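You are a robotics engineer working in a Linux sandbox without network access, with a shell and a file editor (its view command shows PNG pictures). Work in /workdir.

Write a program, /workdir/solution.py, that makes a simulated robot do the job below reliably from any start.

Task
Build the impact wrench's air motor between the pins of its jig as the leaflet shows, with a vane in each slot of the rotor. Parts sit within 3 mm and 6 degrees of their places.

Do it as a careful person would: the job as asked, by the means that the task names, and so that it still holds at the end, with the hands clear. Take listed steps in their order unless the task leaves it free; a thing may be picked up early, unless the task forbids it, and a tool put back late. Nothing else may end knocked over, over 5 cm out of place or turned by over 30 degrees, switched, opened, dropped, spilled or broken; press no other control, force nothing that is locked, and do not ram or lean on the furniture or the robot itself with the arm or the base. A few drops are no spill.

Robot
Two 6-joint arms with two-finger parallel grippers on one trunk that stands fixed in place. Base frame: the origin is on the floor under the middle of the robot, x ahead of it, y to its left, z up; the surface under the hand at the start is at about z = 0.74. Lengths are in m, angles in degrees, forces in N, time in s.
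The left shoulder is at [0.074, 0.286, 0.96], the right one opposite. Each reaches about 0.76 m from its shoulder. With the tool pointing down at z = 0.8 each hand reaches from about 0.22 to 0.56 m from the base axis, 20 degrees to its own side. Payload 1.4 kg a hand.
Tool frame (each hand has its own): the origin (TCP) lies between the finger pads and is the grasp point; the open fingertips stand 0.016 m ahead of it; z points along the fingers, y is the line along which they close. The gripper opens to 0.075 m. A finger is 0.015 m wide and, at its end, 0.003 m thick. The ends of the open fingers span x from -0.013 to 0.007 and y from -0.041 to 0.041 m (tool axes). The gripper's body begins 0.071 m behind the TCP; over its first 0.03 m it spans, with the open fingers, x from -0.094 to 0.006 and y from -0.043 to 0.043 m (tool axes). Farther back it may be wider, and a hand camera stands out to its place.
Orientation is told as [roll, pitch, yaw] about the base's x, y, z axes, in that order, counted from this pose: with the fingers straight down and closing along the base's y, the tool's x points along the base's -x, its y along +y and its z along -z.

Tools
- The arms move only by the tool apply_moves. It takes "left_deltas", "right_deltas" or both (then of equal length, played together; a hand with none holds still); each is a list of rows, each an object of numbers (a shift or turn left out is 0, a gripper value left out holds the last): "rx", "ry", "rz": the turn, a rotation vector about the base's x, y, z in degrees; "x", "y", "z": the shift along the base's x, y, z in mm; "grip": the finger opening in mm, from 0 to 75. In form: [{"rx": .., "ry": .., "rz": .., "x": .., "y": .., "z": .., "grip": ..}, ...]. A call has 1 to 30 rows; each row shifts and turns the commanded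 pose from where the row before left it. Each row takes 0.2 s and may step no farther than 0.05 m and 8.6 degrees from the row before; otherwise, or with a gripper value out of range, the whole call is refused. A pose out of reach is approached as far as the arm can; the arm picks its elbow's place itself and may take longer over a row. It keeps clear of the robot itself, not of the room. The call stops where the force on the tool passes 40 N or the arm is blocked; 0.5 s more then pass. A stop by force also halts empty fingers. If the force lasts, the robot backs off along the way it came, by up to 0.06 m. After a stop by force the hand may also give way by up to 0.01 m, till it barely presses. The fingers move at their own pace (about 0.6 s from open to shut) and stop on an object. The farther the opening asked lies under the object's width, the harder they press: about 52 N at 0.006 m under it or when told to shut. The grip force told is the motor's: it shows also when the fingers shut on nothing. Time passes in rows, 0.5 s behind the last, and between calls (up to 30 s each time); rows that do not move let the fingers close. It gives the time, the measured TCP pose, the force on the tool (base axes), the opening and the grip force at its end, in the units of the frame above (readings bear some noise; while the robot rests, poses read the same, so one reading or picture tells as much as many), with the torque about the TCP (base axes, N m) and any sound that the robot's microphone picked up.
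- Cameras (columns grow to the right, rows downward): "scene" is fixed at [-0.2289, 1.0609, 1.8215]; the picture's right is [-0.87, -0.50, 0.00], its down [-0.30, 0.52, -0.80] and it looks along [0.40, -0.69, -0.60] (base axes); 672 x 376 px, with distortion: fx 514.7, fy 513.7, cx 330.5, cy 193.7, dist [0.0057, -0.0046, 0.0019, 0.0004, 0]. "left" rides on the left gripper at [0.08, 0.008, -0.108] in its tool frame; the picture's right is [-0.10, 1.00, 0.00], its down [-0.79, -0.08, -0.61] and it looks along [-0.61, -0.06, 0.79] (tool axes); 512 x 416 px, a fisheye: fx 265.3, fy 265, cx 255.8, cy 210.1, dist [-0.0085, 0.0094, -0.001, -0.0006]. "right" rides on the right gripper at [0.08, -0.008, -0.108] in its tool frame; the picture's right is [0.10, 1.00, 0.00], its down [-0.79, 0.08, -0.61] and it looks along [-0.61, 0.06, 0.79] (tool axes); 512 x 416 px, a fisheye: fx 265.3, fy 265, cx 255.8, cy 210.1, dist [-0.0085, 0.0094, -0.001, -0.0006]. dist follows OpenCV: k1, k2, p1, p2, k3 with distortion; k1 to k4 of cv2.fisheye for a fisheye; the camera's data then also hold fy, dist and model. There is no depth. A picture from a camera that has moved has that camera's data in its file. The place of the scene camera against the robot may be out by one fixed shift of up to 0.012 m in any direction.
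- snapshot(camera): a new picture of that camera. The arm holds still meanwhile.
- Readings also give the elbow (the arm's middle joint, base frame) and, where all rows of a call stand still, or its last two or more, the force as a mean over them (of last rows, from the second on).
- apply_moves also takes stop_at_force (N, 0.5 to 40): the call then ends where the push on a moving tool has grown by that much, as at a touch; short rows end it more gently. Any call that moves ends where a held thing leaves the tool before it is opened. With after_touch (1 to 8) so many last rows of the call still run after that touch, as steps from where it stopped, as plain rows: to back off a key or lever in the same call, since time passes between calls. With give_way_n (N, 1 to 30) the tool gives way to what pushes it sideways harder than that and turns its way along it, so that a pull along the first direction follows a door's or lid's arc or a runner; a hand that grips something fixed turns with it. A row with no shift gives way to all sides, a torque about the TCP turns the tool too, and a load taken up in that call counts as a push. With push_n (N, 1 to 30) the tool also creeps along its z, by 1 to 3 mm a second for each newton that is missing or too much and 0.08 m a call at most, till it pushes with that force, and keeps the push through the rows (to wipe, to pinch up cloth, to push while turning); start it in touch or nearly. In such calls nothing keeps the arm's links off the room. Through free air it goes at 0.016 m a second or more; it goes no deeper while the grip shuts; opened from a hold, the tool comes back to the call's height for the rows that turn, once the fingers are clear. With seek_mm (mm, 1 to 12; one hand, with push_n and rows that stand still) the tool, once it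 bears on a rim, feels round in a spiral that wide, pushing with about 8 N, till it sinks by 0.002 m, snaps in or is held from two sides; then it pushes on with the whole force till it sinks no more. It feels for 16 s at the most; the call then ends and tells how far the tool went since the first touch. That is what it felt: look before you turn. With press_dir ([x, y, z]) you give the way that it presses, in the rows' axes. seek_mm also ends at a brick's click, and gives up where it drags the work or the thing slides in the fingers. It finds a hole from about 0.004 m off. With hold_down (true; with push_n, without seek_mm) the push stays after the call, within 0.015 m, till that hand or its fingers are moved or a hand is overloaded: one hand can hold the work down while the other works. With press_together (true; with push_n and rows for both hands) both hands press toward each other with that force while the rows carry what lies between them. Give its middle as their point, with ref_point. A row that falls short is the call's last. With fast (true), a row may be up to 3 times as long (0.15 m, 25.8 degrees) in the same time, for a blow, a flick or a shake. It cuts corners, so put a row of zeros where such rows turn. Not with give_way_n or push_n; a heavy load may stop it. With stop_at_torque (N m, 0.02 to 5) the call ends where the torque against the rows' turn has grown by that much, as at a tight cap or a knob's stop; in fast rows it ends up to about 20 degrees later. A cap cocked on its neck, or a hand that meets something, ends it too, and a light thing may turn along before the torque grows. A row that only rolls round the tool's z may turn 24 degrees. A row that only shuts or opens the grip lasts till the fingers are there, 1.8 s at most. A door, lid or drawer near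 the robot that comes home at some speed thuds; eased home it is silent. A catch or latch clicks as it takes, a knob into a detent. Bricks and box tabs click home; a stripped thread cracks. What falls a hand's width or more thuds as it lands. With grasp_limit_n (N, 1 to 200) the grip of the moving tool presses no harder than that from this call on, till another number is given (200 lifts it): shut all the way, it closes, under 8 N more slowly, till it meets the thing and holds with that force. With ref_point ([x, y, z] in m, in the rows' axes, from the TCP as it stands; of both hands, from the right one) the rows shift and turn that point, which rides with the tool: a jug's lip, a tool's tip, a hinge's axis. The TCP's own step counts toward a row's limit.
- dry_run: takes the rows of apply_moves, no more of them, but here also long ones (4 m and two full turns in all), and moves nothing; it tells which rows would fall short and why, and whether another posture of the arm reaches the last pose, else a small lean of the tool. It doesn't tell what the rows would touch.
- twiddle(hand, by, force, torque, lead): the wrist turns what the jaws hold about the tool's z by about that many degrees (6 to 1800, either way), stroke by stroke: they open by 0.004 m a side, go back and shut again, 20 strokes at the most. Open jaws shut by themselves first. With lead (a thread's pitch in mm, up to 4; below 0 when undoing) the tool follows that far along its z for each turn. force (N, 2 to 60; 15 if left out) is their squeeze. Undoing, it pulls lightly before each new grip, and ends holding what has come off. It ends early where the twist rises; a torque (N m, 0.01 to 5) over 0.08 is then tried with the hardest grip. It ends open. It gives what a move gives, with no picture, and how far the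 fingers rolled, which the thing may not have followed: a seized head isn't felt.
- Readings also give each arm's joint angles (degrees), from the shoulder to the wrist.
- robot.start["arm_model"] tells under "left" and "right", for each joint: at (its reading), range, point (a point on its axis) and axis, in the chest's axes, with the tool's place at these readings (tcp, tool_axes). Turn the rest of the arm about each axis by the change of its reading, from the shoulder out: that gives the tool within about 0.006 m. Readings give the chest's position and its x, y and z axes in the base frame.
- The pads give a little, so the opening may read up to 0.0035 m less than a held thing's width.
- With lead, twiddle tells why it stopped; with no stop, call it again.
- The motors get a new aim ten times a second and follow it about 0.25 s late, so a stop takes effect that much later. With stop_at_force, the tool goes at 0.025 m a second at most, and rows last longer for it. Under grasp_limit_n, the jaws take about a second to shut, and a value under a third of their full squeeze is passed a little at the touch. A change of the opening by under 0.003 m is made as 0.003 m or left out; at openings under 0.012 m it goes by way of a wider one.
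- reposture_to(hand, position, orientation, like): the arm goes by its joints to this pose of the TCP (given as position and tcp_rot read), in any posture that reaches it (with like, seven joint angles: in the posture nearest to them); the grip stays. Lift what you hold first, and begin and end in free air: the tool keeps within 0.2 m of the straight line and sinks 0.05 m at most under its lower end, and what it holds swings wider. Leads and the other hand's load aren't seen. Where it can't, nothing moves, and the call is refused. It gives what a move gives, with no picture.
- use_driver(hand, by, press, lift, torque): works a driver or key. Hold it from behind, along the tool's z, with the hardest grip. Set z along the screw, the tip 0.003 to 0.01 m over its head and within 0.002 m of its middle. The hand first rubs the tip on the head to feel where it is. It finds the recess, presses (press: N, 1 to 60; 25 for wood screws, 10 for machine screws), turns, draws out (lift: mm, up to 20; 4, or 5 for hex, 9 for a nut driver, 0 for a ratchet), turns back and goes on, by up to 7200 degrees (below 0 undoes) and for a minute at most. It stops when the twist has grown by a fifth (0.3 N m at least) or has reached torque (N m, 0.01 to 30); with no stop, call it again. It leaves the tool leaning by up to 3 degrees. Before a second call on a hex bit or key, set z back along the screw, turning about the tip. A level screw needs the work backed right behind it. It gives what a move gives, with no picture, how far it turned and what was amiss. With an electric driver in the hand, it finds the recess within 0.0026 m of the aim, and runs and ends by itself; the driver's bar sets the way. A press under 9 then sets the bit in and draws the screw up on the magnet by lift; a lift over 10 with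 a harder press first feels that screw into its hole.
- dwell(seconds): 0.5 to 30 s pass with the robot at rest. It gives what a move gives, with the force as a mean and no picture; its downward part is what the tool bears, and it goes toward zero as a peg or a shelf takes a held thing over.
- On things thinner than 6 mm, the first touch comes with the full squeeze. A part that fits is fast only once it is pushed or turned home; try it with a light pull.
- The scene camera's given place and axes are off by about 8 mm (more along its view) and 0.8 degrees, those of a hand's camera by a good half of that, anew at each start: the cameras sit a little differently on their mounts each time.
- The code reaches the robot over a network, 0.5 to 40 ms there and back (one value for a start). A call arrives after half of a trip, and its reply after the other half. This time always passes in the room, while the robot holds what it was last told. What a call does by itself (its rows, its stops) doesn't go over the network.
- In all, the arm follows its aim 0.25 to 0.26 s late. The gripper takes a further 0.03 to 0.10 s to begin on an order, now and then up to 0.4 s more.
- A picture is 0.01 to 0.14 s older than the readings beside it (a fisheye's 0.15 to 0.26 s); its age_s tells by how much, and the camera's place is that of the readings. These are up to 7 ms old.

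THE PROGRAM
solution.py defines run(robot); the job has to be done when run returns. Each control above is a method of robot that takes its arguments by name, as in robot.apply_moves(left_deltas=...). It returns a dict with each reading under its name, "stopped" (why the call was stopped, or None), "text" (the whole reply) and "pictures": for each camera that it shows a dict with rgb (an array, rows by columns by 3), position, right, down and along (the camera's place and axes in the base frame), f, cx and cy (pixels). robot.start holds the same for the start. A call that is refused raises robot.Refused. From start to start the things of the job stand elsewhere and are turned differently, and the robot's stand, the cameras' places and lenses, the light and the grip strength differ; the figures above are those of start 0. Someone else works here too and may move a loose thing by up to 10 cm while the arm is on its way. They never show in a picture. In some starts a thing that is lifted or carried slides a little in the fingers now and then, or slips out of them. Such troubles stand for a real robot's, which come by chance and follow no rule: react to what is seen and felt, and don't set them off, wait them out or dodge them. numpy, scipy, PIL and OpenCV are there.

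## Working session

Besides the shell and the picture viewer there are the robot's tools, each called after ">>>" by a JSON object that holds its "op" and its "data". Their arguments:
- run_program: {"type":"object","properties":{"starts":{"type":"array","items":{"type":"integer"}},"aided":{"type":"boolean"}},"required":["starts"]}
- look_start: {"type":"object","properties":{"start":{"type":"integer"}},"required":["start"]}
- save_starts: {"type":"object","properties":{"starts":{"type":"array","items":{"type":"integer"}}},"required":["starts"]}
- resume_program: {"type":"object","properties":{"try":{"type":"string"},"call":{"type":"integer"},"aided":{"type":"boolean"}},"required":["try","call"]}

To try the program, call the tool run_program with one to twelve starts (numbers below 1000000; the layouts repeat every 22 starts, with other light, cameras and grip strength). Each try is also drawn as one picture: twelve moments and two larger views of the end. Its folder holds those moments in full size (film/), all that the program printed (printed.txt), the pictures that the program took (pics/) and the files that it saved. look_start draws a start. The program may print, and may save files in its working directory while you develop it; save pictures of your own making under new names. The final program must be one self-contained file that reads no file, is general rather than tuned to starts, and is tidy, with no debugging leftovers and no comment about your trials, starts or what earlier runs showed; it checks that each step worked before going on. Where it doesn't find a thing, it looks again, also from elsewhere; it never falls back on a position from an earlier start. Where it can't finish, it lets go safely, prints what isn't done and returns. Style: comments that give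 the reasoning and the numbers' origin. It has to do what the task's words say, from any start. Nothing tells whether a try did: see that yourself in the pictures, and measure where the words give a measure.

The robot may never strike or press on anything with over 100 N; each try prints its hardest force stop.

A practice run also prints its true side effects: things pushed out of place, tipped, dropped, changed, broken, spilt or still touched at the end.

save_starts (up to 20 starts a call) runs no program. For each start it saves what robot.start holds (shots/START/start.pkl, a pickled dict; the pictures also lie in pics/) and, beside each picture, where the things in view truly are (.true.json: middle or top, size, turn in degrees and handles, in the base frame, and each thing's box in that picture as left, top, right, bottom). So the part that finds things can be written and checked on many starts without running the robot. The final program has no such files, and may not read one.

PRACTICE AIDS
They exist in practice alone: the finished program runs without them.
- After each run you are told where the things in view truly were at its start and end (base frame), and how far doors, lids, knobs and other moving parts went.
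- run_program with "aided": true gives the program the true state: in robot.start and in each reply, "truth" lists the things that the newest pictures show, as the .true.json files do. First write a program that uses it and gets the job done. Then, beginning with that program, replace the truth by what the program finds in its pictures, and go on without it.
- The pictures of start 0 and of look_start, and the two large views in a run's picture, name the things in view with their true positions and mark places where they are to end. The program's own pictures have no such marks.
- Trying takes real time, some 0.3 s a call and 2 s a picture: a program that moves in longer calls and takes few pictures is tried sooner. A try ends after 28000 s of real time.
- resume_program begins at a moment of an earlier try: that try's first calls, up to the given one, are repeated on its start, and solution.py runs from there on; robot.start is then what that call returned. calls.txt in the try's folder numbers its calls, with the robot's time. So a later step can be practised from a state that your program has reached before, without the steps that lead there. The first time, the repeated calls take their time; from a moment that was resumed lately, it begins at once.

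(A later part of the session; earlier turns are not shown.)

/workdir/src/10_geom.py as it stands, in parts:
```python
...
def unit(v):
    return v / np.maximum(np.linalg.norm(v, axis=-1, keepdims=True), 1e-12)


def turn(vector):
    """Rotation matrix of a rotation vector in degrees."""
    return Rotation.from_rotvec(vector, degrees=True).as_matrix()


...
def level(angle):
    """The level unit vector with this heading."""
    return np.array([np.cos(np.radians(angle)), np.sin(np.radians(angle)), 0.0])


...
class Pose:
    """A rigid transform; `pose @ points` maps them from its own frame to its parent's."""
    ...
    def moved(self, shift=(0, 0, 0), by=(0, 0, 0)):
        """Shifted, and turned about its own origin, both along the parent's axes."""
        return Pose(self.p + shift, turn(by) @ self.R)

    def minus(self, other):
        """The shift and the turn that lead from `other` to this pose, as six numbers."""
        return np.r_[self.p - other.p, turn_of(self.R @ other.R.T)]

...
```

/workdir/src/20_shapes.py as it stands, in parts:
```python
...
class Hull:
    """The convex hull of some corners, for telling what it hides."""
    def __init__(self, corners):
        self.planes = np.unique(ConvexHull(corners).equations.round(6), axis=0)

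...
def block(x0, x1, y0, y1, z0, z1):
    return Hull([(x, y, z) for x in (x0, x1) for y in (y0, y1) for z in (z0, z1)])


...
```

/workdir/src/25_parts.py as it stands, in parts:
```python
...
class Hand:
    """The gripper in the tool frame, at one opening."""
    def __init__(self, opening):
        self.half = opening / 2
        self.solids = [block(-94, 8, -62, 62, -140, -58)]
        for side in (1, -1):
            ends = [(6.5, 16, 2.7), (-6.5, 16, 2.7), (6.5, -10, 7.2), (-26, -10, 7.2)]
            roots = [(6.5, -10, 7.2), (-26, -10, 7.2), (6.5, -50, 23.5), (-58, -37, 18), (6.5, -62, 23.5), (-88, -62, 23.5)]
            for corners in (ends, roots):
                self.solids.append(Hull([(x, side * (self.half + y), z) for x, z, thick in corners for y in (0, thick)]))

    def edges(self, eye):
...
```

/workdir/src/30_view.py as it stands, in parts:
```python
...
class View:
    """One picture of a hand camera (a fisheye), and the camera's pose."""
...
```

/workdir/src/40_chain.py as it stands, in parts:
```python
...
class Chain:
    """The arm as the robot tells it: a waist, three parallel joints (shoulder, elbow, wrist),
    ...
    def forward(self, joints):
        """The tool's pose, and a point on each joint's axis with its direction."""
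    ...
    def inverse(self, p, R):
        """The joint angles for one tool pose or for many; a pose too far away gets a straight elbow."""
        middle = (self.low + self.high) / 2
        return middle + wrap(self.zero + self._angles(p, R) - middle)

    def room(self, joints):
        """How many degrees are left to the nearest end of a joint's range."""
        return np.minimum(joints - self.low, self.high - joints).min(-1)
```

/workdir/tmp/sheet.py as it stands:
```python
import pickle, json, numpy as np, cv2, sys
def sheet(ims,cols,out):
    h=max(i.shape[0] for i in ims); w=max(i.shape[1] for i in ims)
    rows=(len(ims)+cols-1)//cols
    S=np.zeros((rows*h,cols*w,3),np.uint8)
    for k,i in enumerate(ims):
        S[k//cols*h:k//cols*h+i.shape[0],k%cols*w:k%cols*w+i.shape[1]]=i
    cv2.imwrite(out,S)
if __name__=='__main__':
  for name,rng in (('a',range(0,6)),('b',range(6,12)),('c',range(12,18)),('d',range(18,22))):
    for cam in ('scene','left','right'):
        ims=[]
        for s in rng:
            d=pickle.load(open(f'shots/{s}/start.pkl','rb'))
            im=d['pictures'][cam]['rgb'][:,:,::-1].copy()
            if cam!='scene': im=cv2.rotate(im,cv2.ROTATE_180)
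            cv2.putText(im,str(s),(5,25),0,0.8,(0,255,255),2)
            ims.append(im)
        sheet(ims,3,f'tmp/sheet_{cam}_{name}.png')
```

```bash
cd /workdir && cat > src/50_arm.py <<'E'

# ---------------------------------------------------------------- moving an arm
# The room's frame is the jig's: the origin lies on the table under its middle, x points away from its label.

class Trouble(Exception):
    """A step did not work out; whoever started it looks again and tries anew."""


FINGERS_DOWN = np.diag([-1.0, 1.0, -1.0])
TABLE = 740.0  # height in the base frame
OPEN = 75.0
OVER_ALL = 100.0  # loads travel this high: the pins and the rotor's shaft end 86 mm above the table


def attitude(yaw, lean):
    """The tool with its fingers closing level. They lean by `lean` from straight down toward the heading `yaw`."""
    angles = np.stack(np.broadcast_arrays(-np.asarray(lean, float), yaw), -1)
    return Rotation.from_euler("yz", angles, degrees=True).as_matrix() @ FINGERS_DOWN


class Calibration:
    """Tells where the tools truly are from where they are read, and learns that from sightings of the jig.

    Offsets of the joints and a sag under gravity explain the readings' error to about 1 mm and 0.25 degrees;
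    the rest is play. They are kept in a Kalman filter, with the place of the robot's base.
    """
    BASE = [25, 25, 4, 0.3, 0.3, 3]
    ARM = [1.5, 1.5, 1.5, 3, 2.5, 1] + [0.7] * 3 + [1, 1, 1, 0.25, 0.25, 0.25]  # offsets, sag, the hand on its flange
    PLAY = np.diag([1.3, 1.3, 1.3, 0.25, 0.25, 0.25]) ** 2

    def __init__(self):
        self.base = Pose(-EZ * TABLE)
        self.covariance = np.diag(self.BASE + 2 * self.ARM) ** 2
        self.values = np.zeros(len(self.covariance))

    def error(self, arm, reading, values):
        """The error as two factors: the true pose is first @ reading @ second."""
        offsets, sag, flange = np.split(values[6:].reshape(2, -1)[int(arm.side == "right")], [6, 9])
        joints = arm.chain.inverse(reading.p, reading.R)
        tool, points, axes = arm.chain.forward(joints)
        levers = (np.cross(tool @ [-20, 0, -90] - points[1:4], -EZ) * axes[1:4]).sum(1) / [300, 300, 100]
        bent = arm.chain.forward(joints + offsets + np.r_[0, sag * levers, 0, 0])[0]
        return self.base.moved(values[:3], values[3:6]) @ bent @ tool.inv(), Pose(flange[:3], turn(flange[3:]))

    def true(self, arm, reading, values=None):
        first, second = self.error(arm, reading, self.values if values is None else values)
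        return first @ reading @ second

    def reading_for(self, arm, pose):
        reading = self.base.inv() @ pose
        for _ in range(3):
            first, second = self.error(arm, reading, self.values)
            reading = first.inv() @ pose @ second.inv()
        return reading

    def slopes(self, arm, reading):
        """How the jig would seem to move with each of the values."""
        back = self.true(arm, reading).inv()
        return np.column_stack([(self.true(arm, reading, self.values + 0.01 * step) @ back).minus(Pose()) / 0.01
                                for step in np.eye(len(self.values))])

    def learn(self, arm, reading, jig):
        slopes = self.slopes(arm, reading)
        miss = jig.pose.minus(Pose())
        spread = slopes @ self.covariance @ slopes.T + self.PLAY + np.linalg.inv(jig.information + 1e-3 * np.eye(6))
        # A sighting far from all that was seen before tells more about the moment than about the arm.
        spread *= max(1.0, miss @ np.linalg.solve(spread, miss) / 20)
        gain = self.covariance @ slopes.T @ np.linalg.inv(spread)
        self.values = self.values - gain @ miss
        self.covariance = self.covariance - gain @ slopes @ self.covariance


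class Arm:
    def __init__(self, robot, side, calibration):
        self.robot, self.side, self.calibration = robot, side, calibration
        self.outward = 1 if side == "left" else -1
        start = robot.start
        self.chain = Chain(start["arm_model"][side], Pose(1000 * np.array(start["chest position"]), np.transpose(start["chest axes"])))
        self.take_readings(start)
        self.aim = self.reading  # what the arm was last told, in the terms of its readings
        self.slack = np.zeros(6)  # how far the last picture showed the tool from where that should put it
        self.told_mount = self.mount = self.reading.inv() @ View(start["pictures"][side]).told
        self.held = None
        self.travelled = True

    def take_readings(self, reply):
        rotation = Rotation.from_euler("xyz", reply[self.side + "_tcp_rot"], degrees=True).as_matrix() @ FINGERS_DOWN
        self.reading = Pose(1000 * np.array(reply[self.side + "_position"]), rotation)
        self.opening = 1000 * reply[self.side + "_grip_width"]
        self.force = np.array(reply[self.side + "_contact_force"])

    @property
    def goal(self):
        """Where the tool should be, going by what it was told."""
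        return self.calibration.true(self, self.aim).moved(self.slack[:3], self.slack[3:])

    def joints(self, p, R):
        """The joint angles for tool poses in the room, good to the few degrees that the readings err."""
        back = self.calibration.base.inv()
        return self.chain.inverse(back @ p, back.R @ R)

    def play(self, rows):
        for first in range(0, len(rows), 30):
            reply = self.robot.apply_moves(**{self.side + "_deltas": rows[first:first + 30]})
            self.take_readings(reply)
            # After a stop, or a row that fell short, the robot goes on from where the tool is.
            if reply["stopped"] or np.linalg.norm(self.reading.p - self.aim.p) > 25 and first + 30 >= len(rows):
                self.aim = self.reading
                raise Trouble(f"the {self.side} arm was stopped ({reply['stopped'] or 'it fell short'})")

    def follow(self, aims, pace, turning=6.0):
        """Goes through these aims by rows of at most `pace` mm and `turning` degrees."""
        rows = []
        for aim in aims:
            step = aim.minus(self.aim)
            count = int(max(np.linalg.norm(step[:3]) / pace, np.linalg.norm(step[3:]) / turning)) + 1
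            rows += [dict(zip(("x", "y", "z", "rx", "ry", "rz"), (step / count).tolist()))] * count
            self.aim = aim
        self.play(rows)

    def aim_for(self, pose):
        return self.calibration.reading_for(self, pose.moved(-self.slack[:3], -self.slack[3:]))

    def move(self, *poses, pace=10.0, turning=6.0):
        """A short way through poses in the room."""
        self.follow([self.aim_for(pose) for pose in poses], pace, turning)

    def fingers(self, opening):
        self.play([{"grip": float(np.clip(opening, 0, OPEN))}])

    def lowest(self, pose):
        """The height of the lowest point of the hand and its load."""
        points = Hand(self.opening).points
        if self.held:
            points = np.vstack([points, self.held.grip @ self.held.shape.points])
        return (pose @ points)[:, 2].min()

    def within_reach(self, aim):
        """An aim in free air, drawn toward the arm's waist as far as the joints need."""
        inward = unit((self.chain.points[0] - aim.p) * [1, 1, 0])
        shifts = np.outer(np.arange(0, 150, 3.0), inward)
        fits = self.chain.room(self.chain.inverse(aim.p + shifts, np.tile(aim.R, (len(shifts), 1, 1)))) > 0.5
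        return aim.moved(shifts[fits.argmax()])

    def travel(self, pose):
        """Up, across over everything on the table, and down to a pose."""
        start = self.goal
        self.slack, self.travelled = np.zeros(6), True
        high = lambda at: at.moved(EZ * max(0.0, OVER_ALL - self.lowest(at)))
        first, last = (self.within_reach(self.aim_for(high(at))) for at in (start, pose))
        ends = [self.chain.inverse(aim.p, aim.R) for aim in (first, last)]
        count = int(max(np.linalg.norm(last.p - first.p) / 28, np.abs(ends[1] - ends[0]).max() / 6)) + 1
        across = []
        for share in np.arange(count + 1) / count:
            # Turning as the joints would keeps them within their ranges.
            aim = Pose(first.p + share * (last.p - first.p), self.chain.forward(ends[0] + share * (ends[1] - ends[0]))[0].R)
            across.append(self.within_reach(self.aim_for(high(self.calibration.true(self, aim)))))
        self.follow(across + [self.aim_for(pose)], pace=30, turning=8)

    def park(self):
        """Out of the other arm's way, beside its own shoulder."""
        pose = self.calibration.base @ Pose([260, 400 * self.outward, TABLE + 250], attitude(20 * self.outward, 0))
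        if np.linalg.norm(pose.p - self.goal.p) > 60:
            self.travel(pose)
E
python - <<'E'
s=open('/workdir/src/25_parts.py').read()
s=s.replace('''        self.solids = [block(-94, 8, -62, 62, -140, -58)]
        for side in (1, -1):
            ends = [(6.5, 16, 2.7), (-6.5, 16, 2.7), (6.5, -10, 7.2), (-26, -10, 7.2)]
            roots = [(6.5, -10, 7.2), (-26, -10, 7.2), (6.5, -50, 23.5), (-58, -37, 18), (6.5, -62, 23.5), (-88, -62, 23.5)]
            for corners in (ends, roots):
                self.solids.append(Hull([(x, side * (self.half + y), z) for x, z, thick in corners for y in (0, thick)]))
''','''        self.solids = [block(-94, 8, -62, 62, -140, -58), block(62, 98, -26, 26, -126, -90)]  # the body, the camera
        for side in (1, -1):
            ends = [(6.5, 16, 2.7), (-6.5, 16, 2.7), (6.5, -10, 7.2), (-26, -10, 7.2)]
            roots = [(6.5, -10, 7.2), (-26, -10, 7.2), (6.5, -50, 23.5), (-58, -37, 18), (6.5, -62, 23.5), (-88, -62, 23.5)]
            for corners in (ends, roots):
                self.solids.append(Hull([(x, side * (self.half + y), z) for x, z, thick in corners for y in (0, thick)]))
        self.points = np.vstack([solid.corners for solid in self.solids])
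        del self.solids[1]  # the camera doesn't hide anything from itself
''')
open('/workdir/src/25_parts.py','w').write(s)
s=open('/workdir/src/20_shapes.py').read()
s=s.replace('''        self.planes = np.unique(''','''        self.corners = np.array(corners, float)
        self.planes = np.unique(''')
open('/workdir/src/20_shapes.py','w').write(s)
E
cat > dev/exp6.py <<'E'
import pickle
def run(robot):
    cal=Calibration(); A={h:Arm(robot,h,cal) for h in('left','right')}; log=[]
    def snap(h):
        o=robot.dwell(seconds=0.5); s=robot.snapshot(camera=h); log.append((h,s))
    A['right'].park()
    for h,views in (('left',[(410,270,250,0,0),(410,110,250,-10,0),(400,-30,240,-20,5),(450,120,220,-10,20),(450,260,220,0,20)]),('right',[(410,-200,250,0,0),(410,-50,250,15,0),(450,-120,220,10,20)])):
        for x,y,z,yaw,lean in views:
            A[h].travel(Pose([x,y,z],attitude(yaw,lean))); snap(h)
        if h=='left': A[h].park()
    pickle.dump((robot.start,log),open('log.pkl','wb'))
E
cat src/*.py dev/exp6.py > solution.py
```

```text
(no output)
```

>>> {"op": "run_program", "data": {"starts": [22], "aided": true}}

```text
start 22: the program crashed; ended at 12 s after 8 calls; force stops 0; side effects: none; picture: runs/009_start22/film.png
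truly, at the start (base frame, m): black end plate middle [0.399, 0.132, 0.746], turned -38.0 degrees; motor cylinder middle [0.384, -0.029, 0.76], turned -17.0 degrees; slotted rotor middle [0.511, -0.147, 0.783], turned -91.0 degrees; bronze end plate middle [0.528, 0.141, 0.746], turned -145.0 degrees; fibre vane middle [0.401, -0.111, 0.764], turned -91.0 degrees; fibre vane middle [0.446, -0.111, 0.764], turned -91.0 degrees; fibre vane middle [0.4, -0.146, 0.764], turned -91.0 degrees; fibre vane middle [0.445, -0.146, 0.764], turned -91.0 degrees; fibre vane middle [0.4, -0.181, 0.764], turned -91.0 degrees; fibre vane middle [0.445, -0.181, 0.764], turned -91.0 degrees; chisel grease pot middle [0.346, -0.337, 0.76], turned -90.0 degrees; vane rack middle [0.463, -0.146, 0.749], turned -91.0 degrees; spare motor brush middle [0.421, -0.377, 0.754], turned -90.0 degrees; care kit tray middle [0.181, -0.432, 0.752], turned -90.0 degrees; red pot lid middle [0.348, -0.427, 0.745], turned 90.0 degrees; spare motor brush middle [0.421, -0.437, 0.754], turned -90.0 degrees
truly, at the end (base frame, m): black end plate middle [0.399, 0.132, 0.746], turned -38.0 degrees; motor cylinder middle [0.384, -0.029, 0.76], turned -17.0 degrees; slotted rotor middle [0.511, -0.147, 0.783], turned -91.0 degrees; bronze end plate middle [0.528, 0.141, 0.746], turned -145.0 degrees; fibre vane middle [0.401, -0.111, 0.764], turned -91.0 degrees; fibre vane middle [0.446, -0.111, 0.764], turned -91.0 degrees; fibre vane middle [0.4, -0.146, 0.764], turned -91.0 degrees; fibre vane middle [0.445, -0.146, 0.764], turned -91.0 degrees; fibre vane middle [0.4, -0.181, 0.764], turned -91.0 degrees; fibre vane middle [0.445, -0.181, 0.764], turned -91.0 degrees; chisel grease pot middle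 [0.346, -0.337, 0.76], turned -90.0 degrees; care kit tray middle [0.181, -0.432, 0.752], turned -90.0 degrees; red pot lid middle [0.348, -0.427, 0.745], turned 90.0 degrees; small oil bottle middle [0.346, -0.507, 0.783], turned -90.0 degrees; spare motor brush middle [0.421, -0.377, 0.754], turned -90.0 degrees; vane rack middle [0.463, -0.146, 0.749], turned -91.0 degrees
Traceback (most recent call last):
  File "solution.py", line 745, in run
    A[h].travel(Pose([x,y,z],attitude(yaw,lean))); snap(h)
    ~~~~~~~~~~~^^^^^^^^^^^^^^^^^^^^^^^^^^^^^^^^^^
  File "solution.py", line 730, in travel
    self.follow(across + [self.aim_for(pose)], pace=30, turning=8)
    ~~~~~~~~~~~^^^^^^^^^^^^^^^^^^^^^^^^^^^^^^^^^^^^^^^^^^^^^^^^^^^
  File "solution.py", line 691, in follow
    self.play(rows)
    ~~~~~~~~~^^^^^^
  File "solution.py", line 681, in play
    raise Trouble(f"the {self.side} arm was stopped ({reply['stopped'] or 'it fell short'})")
<run_path>.Trouble: the left arm was stopped (it fell short)
```

```bash
cd /workdir && python - <<'E'
exec(open('/workdir/dev/common.py').read())
st=pickle.load(open('shots/0/start.pkl','rb'))
c=Chain(st['arm_model']['left'],Pose([0,0,960]))
for z in (180,210,240,270):
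    s=f'z{z}'
    for lean in (-10,0,10,20,30):
        r=np.arange(250,700,5.); p=np.c_[60+r,300+0*r,740+z+0*r]; ok=c.room(c.inverse(p,np.tile(attitude(0,lean),(len(r),1,1))))>3
        s+=f'  lean{lean}: r<={r[ok].max() if ok.any() else 0}'
    print(s)
E
```

```text
z180  lean-10: r<=365.0  lean0: r<=430.0  lean10: r<=480.0  lean20: r<=525.0  lean30: r<=570.0
z210  lean-10: r<=325.0  lean0: r<=405.0  lean10: r<=470.0  lean20: r<=510.0  lean30: r<=560.0
z240  lean-10: r<=255.0  lean0: r<=365.0  lean10: r<=445.0  lean20: r<=495.0  lean30: r<=545.0
z270  lean-10: r<=0  lean0: r<=300.0  lean10: r<=410.0  lean20: r<=475.0  lean30: r<=525.0
```

```bash
cd /workdir && cat > dev/exp6.py <<'E'
import pickle
def run(robot):
    cal=Calibration(); A={h:Arm(robot,h,cal) for h in('left','right')}; log=[]
    def snap(h):
        o=robot.dwell(seconds=0.5); s=robot.snapshot(camera=h); log.append((h,s))
    A['right'].park()
    for h in A:
        a=A[h]
        for r,hd,z,lean in ((320,10,240,0),(440,8,230,10),(450,33,220,10),(370,38,230,3)):
            hd=-hd*a.outward
            a.travel(Pose(a.chain.points[0]*[1,1,0]+r*level(hd)+EZ*z,attitude(hd,lean))); snap(h)
        if h=='left': a.park()
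    pickle.dump((robot.start,log),open('log.pkl','wb'))
E
cat src/*.py dev/exp6.py > solution.py
```

```text
(no output)
```

>>> {"op": "run_program", "data": {"starts": [44,45,46,47,48,49,50,51,52,53,54], "aided": true}}

```text
start 44: the program ran to its end; ended at 32 s after 26 calls; force stops 0; side effects: none; picture: runs/010_start44/film.png
truly, at the start (base frame, m): black end plate middle [0.399, 0.132, 0.746], turned -38.0 degrees; motor cylinder middle [0.384, -0.029, 0.76], turned -17.0 degrees; slotted rotor middle [0.511, -0.147, 0.783], turned -91.0 degrees; bronze end plate middle [0.528, 0.141, 0.746], turned -145.0 degrees; fibre vane middle [0.401, -0.111, 0.764], turned -91.0 degrees; fibre vane middle [0.446, -0.111, 0.764], turned -91.0 degrees; fibre vane middle [0.4, -0.146, 0.764], turned -91.0 degrees; fibre vane middle [0.445, -0.146, 0.764], turned -91.0 degrees; fibre vane middle [0.4, -0.181, 0.764], turned -91.0 degrees; fibre vane middle [0.445, -0.181, 0.764], turned -91.0 degrees; steel planet gear middle [0.366, 0.406, 0.746], turned -90.0 degrees; steel planet gear middle [0.366, 0.458, 0.746], turned -90.0 degrees; steel planet gear middle [0.366, 0.354, 0.746], turned -90.0 degrees; steel planet gear middle [0.366, 0.51, 0.746], turned -90.0 degrees; chisel grease pot middle [0.346, -0.337, 0.76], turned -90.0 degrees; bronze planet gear middle [0.421, 0.453, 0.745], turned -90.0 degrees
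truly, at the end (base frame, m): black end plate middle [0.399, 0.132, 0.746], turned -38.0 degrees; motor cylinder middle [0.384, -0.029, 0.76], turned -17.0 degrees; slotted rotor middle [0.511, -0.147, 0.783], turned -91.0 degrees; bronze end plate middle [0.528, 0.141, 0.746], turned -145.0 degrees; fibre vane middle [0.401, -0.111, 0.764], turned -91.0 degrees; fibre vane middle [0.446, -0.111, 0.764], turned -91.0 degrees; fibre vane middle [0.4, -0.146, 0.764], turned -91.0 degrees; fibre vane middle [0.445, -0.146, 0.764], turned -91.0 degrees; fibre vane middle [0.4, -0.181, 0.764], turned -91.0 degrees; fibre vane middle [0.445, -0.181, 0.764], turned -91.0 degrees; vane rack middle [0.463, -0.147, 0.749], turned -91.0 degrees; steel planet gear middle [0.366, 0.406, 0.746], turned -90.0 degrees; steel planet gear middle [0.366, 0.354, 0.746], turned -90.0 degrees; steel planet gear middle [0.366, 0.458, 0.746], turned -90.0 degrees; steel planet gear middle [0.366, 0.51, 0.746], turned -90.0 degrees; small ball bearing middle [0.421, 0.405, 0.744], turned -90.0 degrees

start 45: the program ran to its end; ended at 33 s after 26 calls; force stops 0; side effects: none; picture: runs/010_start45/film.png
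truly, at the start (base frame, m): black end plate middle [0.428, 0.088, 0.746], turned 80.0 degrees; motor cylinder middle [0.523, 0.197, 0.76], turned 137.0 degrees; slotted rotor middle [0.617, -0.073, 0.776], turned 3.0 degrees; bronze end plate middle [0.435, 0.272, 0.746], turned -178.0 degrees; fibre vane middle [0.436, -0.084, 0.764], turned -79.0 degrees; fibre vane middle [0.48, -0.076, 0.764], turned -79.0 degrees; fibre vane middle [0.443, -0.118, 0.764], turned -79.0 degrees; fibre vane middle [0.487, -0.11, 0.764], turned -79.0 degrees; fibre vane middle [0.449, -0.153, 0.764], turned -79.0 degrees; fibre vane middle [0.493, -0.144, 0.764], turned -79.0 degrees; chisel grease pot middle [0.396, -0.287, 0.76], turned -90.0 degrees; vane rack middle [0.505, -0.107, 0.749], turned -79.0 degrees; care kit tray middle [0.231, -0.382, 0.752], turned -90.0 degrees; spare motor brush middle [0.471, -0.327, 0.754], turned -90.0 degrees; red pot lid middle [0.398, -0.377, 0.745], turned 90.0 degrees; spare motor brush middle [0.471, -0.387, 0.754], turned -90.0 degrees
truly, at the end (base frame, m): black end plate middle [0.428, 0.088, 0.746], turned 80.0 degrees; motor cylinder middle [0.523, 0.197, 0.76], turned 137.0 degrees; slotted rotor middle [0.617, -0.073, 0.776], turned 3.0 degrees; bronze end plate middle [0.435, 0.272, 0.746], turned -178.0 degrees; fibre vane middle [0.436, -0.084, 0.764], turned -79.0 degrees; fibre vane middle [0.48, -0.076, 0.764], turned -79.0 degrees; fibre vane middle [0.443, -0.118, 0.764], turned -79.0 degrees; fibre vane middle [0.487, -0.11, 0.764], turned -79.0 degrees; fibre vane middle [0.449, -0.153, 0.764], turned -79.0 degrees; fibre vane middle [0.493, -0.144, 0.764], turned -79.0 degrees; vane rack middle [0.505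, -0.107, 0.749], turned -79.0 degrees; steel planet gear middle [0.416, 0.404, 0.746], turned -90.0 degrees; steel planet gear middle [0.416, 0.456, 0.746], turned -90.0 degrees; chisel grease pot middle [0.396, -0.287, 0.76], turned -90.0 degrees; steel planet gear middle [0.416, 0.508, 0.746], turned -90.0 degrees; small ball bearing middle [0.471, 0.455, 0.744], turned -90.0 degrees

start 46: the program ran to its end; ended at 32 s after 26 calls; force stops 0; side effects: none; picture: runs/010_start46/film.png
truly, at the start (base frame, m): black end plate middle [0.356, 0.16, 0.746], turned 86.0 degrees; motor cylinder middle [0.492, 0.245, 0.76], turned -131.0 degrees; slotted rotor middle [0.475, -0.11, 0.783], turned -90.0 degrees; bronze end plate middle [0.36, 0.012, 0.746], turned -54.0 degrees; fibre vane middle [0.365, -0.074, 0.764], turned -90.0 degrees; fibre vane middle [0.41, -0.075, 0.764], turned -90.0 degrees; fibre vane middle [0.364, -0.109, 0.764], turned -90.0 degrees; fibre vane middle [0.409, -0.11, 0.764], turned -90.0 degrees; fibre vane middle [0.364, -0.144, 0.764], turned -90.0 degrees; fibre vane middle [0.409, -0.145, 0.764], turned -90.0 degrees; chisel grease pot middle [0.346, -0.287, 0.76], turned -90.0 degrees; vane rack middle [0.427, -0.11, 0.749], turned -90.0 degrees; spare motor brush middle [0.421, -0.327, 0.754], turned -90.0 degrees; care kit tray middle [0.181, -0.382, 0.752], turned -90.0 degrees; red pot lid middle [0.348, -0.377, 0.745], turned 90.0 degrees; spare motor brush middle [0.421, -0.387, 0.754], turned -90.0 degrees
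truly, at the end (base frame, m): black end plate middle [0.356, 0.16, 0.746], turned 86.0 degrees; motor cylinder middle [0.492, 0.245, 0.76], turned -131.0 degrees; slotted rotor middle [0.475, -0.11, 0.783], turned -90.0 degrees; bronze end plate middle [0.36, 0.012, 0.746], turned -54.0 degrees; fibre vane middle [0.365, -0.074, 0.764], turned -90.0 degrees; fibre vane middle [0.41, -0.075, 0.764], turned -90.0 degrees; fibre vane middle [0.364, -0.109, 0.764], turned -90.0 degrees; fibre vane middle [0.409, -0.11, 0.764], turned -90.0 degrees; fibre vane middle [0.364, -0.144, 0.764], turned -90.0 degrees; fibre vane middle [0.409, -0.145, 0.764], turned -90.0 degrees; vane rack middle [0.427, -0.11, 0.749], turned -90.0 degrees; steel planet gear middle [0.366, 0.404, 0.746], turned -90.0 degrees; steel planet gear middle [0.366, 0.456, 0.746], turned -90.0 degrees; steel planet gear middle [0.366, 0.508, 0.746], turned -90.0 degrees; small ball bearing middle [0.421, 0.455, 0.744], turned -90.0 degrees; chisel grease pot middle [0.346, -0.287, 0.76], turned -90.0 degrees

start 47: the program ran to its end; ended at 33 s after 26 calls; force stops 0; side effects: none; picture: runs/010_start47/film.png
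truly, at the start (base frame, m): black end plate middle [0.362, 0.206, 0.746], turned 124.0 degrees; motor cylinder middle [0.395, 0.04, 0.76], turned -20.0 degrees; slotted rotor middle [0.467, -0.163, 0.783], turned -101.0 degrees; bronze end plate middle [0.488, 0.123, 0.746], turned 51.0 degrees; fibre vane middle [0.364, -0.108, 0.764], turned -101.0 degrees; fibre vane middle [0.408, -0.116, 0.764], turned -101.0 degrees; fibre vane middle [0.358, -0.142, 0.764], turned -101.0 degrees; fibre vane middle [0.402, -0.151, 0.764], turned -101.0 degrees; fibre vane middle [0.351, -0.177, 0.764], turned -101.0 degrees; fibre vane middle [0.395, -0.185, 0.764], turned -101.0 degrees; vane rack middle [0.419, -0.154, 0.749], turned -101.0 degrees; chisel grease pot middle [0.346, -0.337, 0.76], turned -90.0 degrees; spare motor brush middle [0.421, -0.377, 0.754], turned -90.0 degrees; care kit tray middle [0.181, -0.432, 0.752], turned -90.0 degrees; red pot lid middle [0.348, -0.428, 0.745], turned 90.0 degrees; spare motor brush middle [0.421, -0.437, 0.754], turned -90.0 degrees
truly, at the end (base frame, m): black end plate middle [0.362, 0.206, 0.746], turned 124.0 degrees; motor cylinder middle [0.395, 0.04, 0.76], turned -20.0 degrees; slotted rotor middle [0.467, -0.163, 0.783], turned -101.0 degrees; bronze end plate middle [0.488, 0.123, 0.746], turned 51.0 degrees; fibre vane middle [0.364, -0.108, 0.764], turned -101.0 degrees; fibre vane middle [0.408, -0.116, 0.764], turned -101.0 degrees; fibre vane middle [0.358, -0.142, 0.764], turned -101.0 degrees; fibre vane middle [0.402, -0.151, 0.764], turned -101.0 degrees; fibre vane middle [0.351, -0.177, 0.764], turned -101.0 degrees; fibre vane middle [0.395, -0.185, 0.764], turned -101.0 degrees; vane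 rack middle [0.419, -0.154, 0.749], turned -101.0 degrees; steel planet gear middle [0.366, 0.406, 0.746], turned -90.0 degrees; steel planet gear middle [0.366, 0.354, 0.746], turned -90.0 degrees; steel planet gear middle [0.366, 0.458, 0.746], turned -90.0 degrees; steel planet gear middle [0.366, 0.51, 0.746], turned -90.0 degrees; small ball bearing middle [0.421, 0.405, 0.744], turned -90.0 degrees

start 48: the program ran to its end; ended at 32 s after 26 calls; force stops 0; side effects: none; picture: runs/010_start48/film.png
truly, at the start (base frame, m): black end plate middle [0.374, 0.203, 0.746], turned 17.0 degrees; motor cylinder middle [0.401, 0.053, 0.76], turned 63.0 degrees; slotted rotor middle [0.532, -0.167, 0.783], turned -103.0 degrees; bronze end plate middle [0.518, 0.14, 0.746], turned 116.0 degrees; fibre vane middle [0.432, -0.107, 0.764], turned -103.0 degrees; fibre vane middle [0.476, -0.117, 0.764], turned -103.0 degrees; fibre vane middle [0.424, -0.141, 0.764], turned -103.0 degrees; fibre vane middle [0.468, -0.151, 0.764], turned -103.0 degrees; fibre vane middle [0.416, -0.175, 0.764], turned -103.0 degrees; fibre vane middle [0.46, -0.185, 0.764], turned -103.0 degrees; chisel grease pot middle [0.346, -0.337, 0.76], turned -90.0 degrees; vane rack middle [0.485, -0.156, 0.749], turned -103.0 degrees; spare motor brush middle [0.421, -0.377, 0.754], turned -90.0 degrees; care kit tray middle [0.181, -0.432, 0.752], turned -90.0 degrees; red pot lid middle [0.348, -0.427, 0.745], turned 90.0 degrees; spare motor brush middle [0.421, -0.437, 0.754], turned -90.0 degrees
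truly, at the end (base frame, m): black end plate middle [0.374, 0.203, 0.746], turned 17.0 degrees; motor cylinder middle [0.401, 0.053, 0.76], turned 63.0 degrees; slotted rotor middle [0.532, -0.167, 0.783], turned -103.0 degrees; bronze end plate middle [0.518, 0.14, 0.746], turned 116.0 degrees; fibre vane middle [0.432, -0.107, 0.764], turned -103.0 degrees; fibre vane middle [0.476, -0.117, 0.764], turned -103.0 degrees; fibre vane middle [0.424, -0.141, 0.764], turned -103.0 degrees; fibre vane middle [0.468, -0.151, 0.764], turned -103.0 degrees; fibre vane middle [0.416, -0.175, 0.764], turned -103.0 degrees; fibre vane middle [0.46, -0.185, 0.764], turned -103.0 degrees; steel planet gear middle [0.366, 0.406, 0.746], turned -90.0 degrees; steel planet gear middle [0.366, 0.354, 0.746], turned -90.0 degrees; vane rack middle [0.485, -0.156, 0.749], turned -103.0 degrees; steel planet gear middle [0.366, 0.458, 0.746], turned -90.0 degrees; steel planet gear middle [0.366, 0.51, 0.746], turned -90.0 degrees; small ball bearing middle [0.421, 0.405, 0.744], turned -90.0 degrees

start 49: the program ran to its end; ended at 32 s after 26 calls; force stops 0; side effects: none; picture: runs/010_start49/film.png
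truly, at the start (base frame, m): black end plate middle [0.393, 0.077, 0.746], turned 154.0 degrees; motor cylinder middle [0.301, 0.023, 0.76], turned 131.0 degrees; slotted rotor middle [0.44, -0.135, 0.783], turned -105.0 degrees; bronze end plate middle [0.366, 0.207, 0.746], turned 127.0 degrees; fibre vane middle [0.341, -0.074, 0.764], turned -105.0 degrees; fibre vane middle [0.385, -0.085, 0.764], turned -105.0 degrees; fibre vane middle [0.332, -0.107, 0.764], turned -105.0 degrees; fibre vane middle [0.376, -0.119, 0.764], turned -105.0 degrees; fibre vane middle [0.324, -0.141, 0.764], turned -105.0 degrees; fibre vane middle [0.367, -0.153, 0.764], turned -105.0 degrees; vane rack middle [0.393, -0.123, 0.749], turned -105.0 degrees; chisel grease pot middle [0.296, -0.337, 0.76], turned -90.0 degrees; spare motor brush middle [0.371, -0.378, 0.754], turned -90.0 degrees; red pot lid middle [0.298, -0.428, 0.745], turned 90.0 degrees; spare motor brush middle [0.371, -0.438, 0.754], turned -90.0 degrees; care kit tray middle [0.131, -0.432, 0.752], turned -90.0 degrees
truly, at the end (base frame, m): black end plate middle [0.393, 0.077, 0.746], turned 154.0 degrees; motor cylinder middle [0.301, 0.023, 0.76], turned 131.0 degrees; slotted rotor middle [0.44, -0.135, 0.783], turned -105.0 degrees; bronze end plate middle [0.366, 0.207, 0.746], turned 127.0 degrees; fibre vane middle [0.341, -0.074, 0.764], turned -105.0 degrees; fibre vane middle [0.385, -0.085, 0.764], turned -105.0 degrees; fibre vane middle [0.332, -0.107, 0.764], turned -105.0 degrees; fibre vane middle [0.376, -0.119, 0.764], turned -105.0 degrees; fibre vane middle [0.324, -0.141, 0.764], turned -105.0 degrees; fibre vane middle [0.367, -0.153, 0.764], turned -105.0 degrees; vane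 rack middle [0.393, -0.123, 0.749], turned -105.0 degrees; steel planet gear middle [0.316, 0.406, 0.746], turned -90.0 degrees; steel planet gear middle [0.316, 0.354, 0.746], turned -90.0 degrees; steel planet gear middle [0.316, 0.458, 0.746], turned -90.0 degrees; small ball bearing middle [0.371, 0.405, 0.744], turned -90.0 degrees; steel planet gear middle [0.316, 0.51, 0.746], turned -90.0 degrees

start 50: the program ran to its end; ended at 32 s after 26 calls; force stops 0; side effects: none; picture: runs/010_start50/film.png
truly, at the start (base frame, m): black end plate middle [0.419, 0.079, 0.746], turned 63.0 degrees; motor cylinder middle [0.593, 0.223, 0.76], turned 70.0 degrees; slotted rotor middle [0.546, -0.083, 0.783], turned -87.0 degrees; bronze end plate middle [0.497, 0.2, 0.746], turned 15.0 degrees; fibre vane middle [0.433, -0.054, 0.764], turned -87.0 degrees; fibre vane middle [0.478, -0.051, 0.764], turned -87.0 degrees; fibre vane middle [0.435, -0.089, 0.764], turned -87.0 degrees; fibre vane middle [0.48, -0.086, 0.764], turned -87.0 degrees; fibre vane middle [0.437, -0.124, 0.764], turned -87.0 degrees; fibre vane middle [0.482, -0.121, 0.764], turned -87.0 degrees; chisel grease pot middle [0.396, -0.287, 0.76], turned -90.0 degrees; care kit tray middle [0.231, -0.382, 0.752], turned -90.0 degrees; steel planet gear middle [0.416, 0.456, 0.746], turned -90.0 degrees; steel planet gear middle [0.416, 0.404, 0.746], turned -90.0 degrees; steel planet gear middle [0.416, 0.508, 0.746], turned -90.0 degrees; steel planet gear middle [0.416, 0.56, 0.746], turned -90.0 degrees
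truly, at the end (base frame, m): black end plate middle [0.419, 0.079, 0.746], turned 63.0 degrees; motor cylinder middle [0.593, 0.223, 0.76], turned 70.0 degrees; slotted rotor middle [0.546, -0.083, 0.783], turned -87.0 degrees; bronze end plate middle [0.497, 0.2, 0.746], turned 15.0 degrees; fibre vane middle [0.433, -0.054, 0.764], turned -87.0 degrees; fibre vane middle [0.478, -0.051, 0.764], turned -87.0 degrees; fibre vane middle [0.435, -0.089, 0.764], turned -87.0 degrees; fibre vane middle [0.48, -0.086, 0.764], turned -87.0 degrees; fibre vane middle [0.437, -0.124, 0.764], turned -87.0 degrees; fibre vane middle [0.482, -0.121, 0.764], turned -87.0 degrees; vane rack middle [0.498, -0.085, 0.749], turned -87.0 degrees; steel planet gear middle [0.416, 0.404, 0.746], turned -90.0 degrees; steel planet gear middle [0.416, 0.456, 0.746], turned -90.0 degrees; steel planet gear middle [0.416, 0.508, 0.746], turned -90.0 degrees; chisel grease pot middle [0.396, -0.287, 0.76], turned -90.0 degrees; steel planet gear middle [0.416, 0.56, 0.746], turned -90.0 degrees

start 51: the program ran to its end; ended at 32 s after 26 calls; force stops 0; side effects: none; picture: runs/010_start51/film.png
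truly, at the start (base frame, m): black end plate middle [0.434, 0.062, 0.746], turned 62.0 degrees; motor cylinder middle [0.385, -0.106, 0.76], turned 159.0 degrees; slotted rotor middle [0.642, -0.142, 0.767], turned -37.0 degrees; bronze end plate middle [0.592, 0.179, 0.746], turned 27.0 degrees; fibre vane middle [0.453, -0.105, 0.764], turned -90.0 degrees; fibre vane middle [0.498, -0.105, 0.764], turned -90.0 degrees; fibre vane middle [0.453, -0.14, 0.764], turned -90.0 degrees; fibre vane middle [0.498, -0.14, 0.764], turned -90.0 degrees; fibre vane middle [0.453, -0.175, 0.764], turned -90.0 degrees; fibre vane middle [0.498, -0.175, 0.764], turned -90.0 degrees; chisel grease pot middle [0.396, -0.337, 0.76], turned -90.0 degrees; vane rack middle [0.516, -0.14, 0.749], turned -90.0 degrees; care kit tray middle [0.231, -0.432, 0.752], turned -90.0 degrees; spare motor brush middle [0.471, -0.377, 0.754], turned -90.0 degrees; red pot lid middle [0.398, -0.428, 0.745], turned 90.0 degrees; spare motor brush middle [0.471, -0.437, 0.754], turned -90.0 degrees
truly, at the end (base frame, m): black end plate middle [0.434, 0.062, 0.746], turned 62.0 degrees; motor cylinder middle [0.385, -0.106, 0.76], turned 159.0 degrees; slotted rotor middle [0.642, -0.142, 0.767], turned -37.0 degrees; bronze end plate middle [0.592, 0.179, 0.746], turned 27.0 degrees; fibre vane middle [0.453, -0.105, 0.764], turned -90.0 degrees; fibre vane middle [0.498, -0.105, 0.764], turned -90.0 degrees; fibre vane middle [0.453, -0.14, 0.764], turned -90.0 degrees; fibre vane middle [0.498, -0.14, 0.764], turned -90.0 degrees; fibre vane middle [0.453, -0.175, 0.764], turned -90.0 degrees; fibre vane middle [0.498, -0.175, 0.764], turned -90.0 degrees; vane rack middle [0.516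, -0.14, 0.749], turned -90.0 degrees; steel planet gear middle [0.416, 0.406, 0.746], turned -90.0 degrees; steel planet gear middle [0.416, 0.354, 0.746], turned -90.0 degrees; small ball bearing middle [0.471, 0.405, 0.744], turned -90.0 degrees; bronze planet gear middle [0.471, 0.453, 0.745], turned -90.0 degrees; chisel grease pot middle [0.396, -0.337, 0.76], turned -90.0 degrees

start 52: the program ran to its end; ended at 33 s after 26 calls; force stops 0; side effects: none; picture: runs/010_start52/film.png
truly, at the start (base frame, m): black end plate middle [0.489, 0.314, 0.746], turned 33.0 degrees; motor cylinder middle [0.365, 0.066, 0.76], turned 154.0 degrees; slotted rotor middle [0.457, -0.091, 0.783], turned -90.0 degrees; bronze end plate middle [0.485, 0.202, 0.746], turned -103.0 degrees; fibre vane middle [0.345, -0.057, 0.764], turned -90.0 degrees; fibre vane middle [0.39, -0.056, 0.764], turned -90.0 degrees; fibre vane middle [0.346, -0.092, 0.764], turned -90.0 degrees; fibre vane middle [0.391, -0.091, 0.764], turned -90.0 degrees; fibre vane middle [0.346, -0.127, 0.764], turned -90.0 degrees; fibre vane middle [0.391, -0.126, 0.764], turned -90.0 degrees; vane rack middle [0.409, -0.091, 0.749], turned -90.0 degrees; chisel grease pot middle [0.346, -0.287, 0.76], turned -90.0 degrees; care kit tray middle [0.181, -0.382, 0.752], turned -90.0 degrees; spare motor brush middle [0.421, -0.327, 0.754], turned -90.0 degrees; red pot lid middle [0.348, -0.378, 0.745], turned 90.0 degrees; steel planet gear middle [0.366, 0.404, 0.746], turned -90.0 degrees
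truly, at the end (base frame, m): black end plate middle [0.489, 0.314, 0.746], turned 33.0 degrees; motor cylinder middle [0.365, 0.066, 0.76], turned 154.0 degrees; slotted rotor middle [0.457, -0.091, 0.783], turned -90.0 degrees; bronze end plate middle [0.485, 0.202, 0.746], turned -103.0 degrees; fibre vane middle [0.345, -0.057, 0.764], turned -90.0 degrees; fibre vane middle [0.39, -0.056, 0.764], turned -90.0 degrees; fibre vane middle [0.346, -0.092, 0.764], turned -90.0 degrees; fibre vane middle [0.391, -0.091, 0.764], turned -90.0 degrees; fibre vane middle [0.346, -0.127, 0.764], turned -90.0 degrees; fibre vane middle [0.391, -0.126, 0.764], turned -90.0 degrees; vane rack middle [0.409, -0.091, 0.749], turned -90.0 degrees; steel planet gear middle [0.366, 0.404, 0.746], turned -90.0 degrees; steel planet gear middle [0.366, 0.456, 0.746], turned -90.0 degrees; steel planet gear middle [0.366, 0.508, 0.746], turned -90.0 degrees; small ball bearing middle [0.421, 0.455, 0.744], turned -90.0 degrees; chisel grease pot middle [0.346, -0.287, 0.76], turned -90.0 degrees

start 53: the program ran to its end; ended at 33 s after 26 calls; force stops 0; side effects: none; picture: runs/010_start53/film.png
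truly, at the start (base frame, m): black end plate middle [0.387, 0.239, 0.746], turned -80.0 degrees; motor cylinder middle [0.516, 0.16, 0.76], turned 86.0 degrees; slotted rotor middle [0.565, -0.124, 0.776], turned 24.0 degrees; bronze end plate middle [0.35, -0.019, 0.746], turned -115.0 degrees; fibre vane middle [0.363, -0.13, 0.764], turned -92.0 degrees; fibre vane middle [0.408, -0.131, 0.764], turned -92.0 degrees; fibre vane middle [0.362, -0.165, 0.764], turned -92.0 degrees; fibre vane middle [0.407, -0.166, 0.764], turned -92.0 degrees; fibre vane middle [0.361, -0.2, 0.764], turned -92.0 degrees; fibre vane middle [0.406, -0.201, 0.764], turned -92.0 degrees; vane rack middle [0.425, -0.167, 0.749], turned -92.0 degrees; chisel grease pot middle [0.346, -0.337, 0.76], turned -90.0 degrees; spare motor brush middle [0.421, -0.377, 0.754], turned -90.0 degrees; care kit tray middle [0.181, -0.432, 0.752], turned -90.0 degrees; red pot lid middle [0.348, -0.427, 0.745], turned 90.0 degrees; steel planet gear middle [0.366, 0.354, 0.746], turned -90.0 degrees
truly, at the end (base frame, m): black end plate middle [0.387, 0.239, 0.746], turned -80.0 degrees; motor cylinder middle [0.516, 0.16, 0.76], turned 86.0 degrees; slotted rotor middle [0.565, -0.124, 0.776], turned 24.0 degrees; bronze end plate middle [0.35, -0.019, 0.746], turned -115.0 degrees; fibre vane middle [0.363, -0.13, 0.764], turned -92.0 degrees; fibre vane middle [0.408, -0.131, 0.764], turned -92.0 degrees; fibre vane middle [0.362, -0.165, 0.764], turned -92.0 degrees; fibre vane middle [0.407, -0.166, 0.764], turned -92.0 degrees; fibre vane middle [0.361, -0.2, 0.764], turned -92.0 degrees; fibre vane middle [0.406, -0.201, 0.764], turned -92.0 degrees; vane rack middle [0.425, -0.167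, 0.749], turned -92.0 degrees; steel planet gear middle [0.366, 0.406, 0.746], turned -90.0 degrees; steel planet gear middle [0.366, 0.354, 0.746], turned -90.0 degrees; steel planet gear middle [0.366, 0.458, 0.746], turned -90.0 degrees; steel planet gear middle [0.366, 0.51, 0.746], turned -90.0 degrees; small ball bearing middle [0.421, 0.405, 0.744], turned -90.0 degrees

start 54: the program ran to its end; ended at 32 s after 26 calls; force stops 0; side effects: none; picture: runs/010_start54/film.png
truly, at the start (base frame, m): black end plate middle [0.452, 0.106, 0.746], turned -25.0 degrees; motor cylinder middle [0.428, 0.211, 0.76], turned 117.0 degrees; slotted rotor middle [0.524, -0.21, 0.783], turned -100.0 degrees; bronze end plate middle [0.542, 0.159, 0.746], turned -121.0 degrees; fibre vane middle [0.42, -0.157, 0.764], turned -100.0 degrees; fibre vane middle [0.465, -0.164, 0.764], turned -100.0 degrees; fibre vane middle [0.414, -0.191, 0.764], turned -100.0 degrees; fibre vane middle [0.459, -0.199, 0.764], turned -100.0 degrees; fibre vane middle [0.409, -0.226, 0.764], turned -100.0 degrees; fibre vane middle [0.453, -0.233, 0.764], turned -100.0 degrees; chisel grease pot middle [0.346, -0.387, 0.76], turned -90.0 degrees; vane rack middle [0.477, -0.202, 0.749], turned -100.0 degrees; spare motor brush middle [0.421, -0.427, 0.754], turned -90.0 degrees; red pot lid middle [0.348, -0.478, 0.745], turned 90.0 degrees; care kit tray middle [0.181, -0.482, 0.752], turned -90.0 degrees; spare motor brush middle [0.421, -0.487, 0.754], turned -90.0 degrees
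truly, at the end (base frame, m): black end plate middle [0.452, 0.106, 0.746], turned -25.0 degrees; motor cylinder middle [0.428, 0.211, 0.76], turned 117.0 degrees; slotted rotor middle [0.524, -0.21, 0.783], turned -100.0 degrees; bronze end plate middle [0.542, 0.159, 0.746], turned -121.0 degrees; fibre vane middle [0.42, -0.157, 0.764], turned -100.0 degrees; fibre vane middle [0.465, -0.164, 0.764], turned -100.0 degrees; fibre vane middle [0.414, -0.191, 0.764], turned -100.0 degrees; fibre vane middle [0.459, -0.199, 0.764], turned -100.0 degrees; fibre vane middle [0.409, -0.226, 0.764], turned -100.0 degrees; fibre vane middle [0.453, -0.233, 0.764], turned -100.0 degrees; steel planet gear middle [0.366, 0.408, 0.746], turned -90.0 degrees; steel planet gear middle [0.366, 0.356, 0.746], turned -90.0 degrees; vane rack middle [0.477, -0.202, 0.749], turned -100.0 degrees; steel planet gear middle [0.366, 0.304, 0.746], turned -90.0 degrees; bronze planet gear middle [0.421, 0.403, 0.745], turned -90.0 degrees; small ball bearing middle [0.421, 0.355, 0.744], turned -90.0 degrees
```

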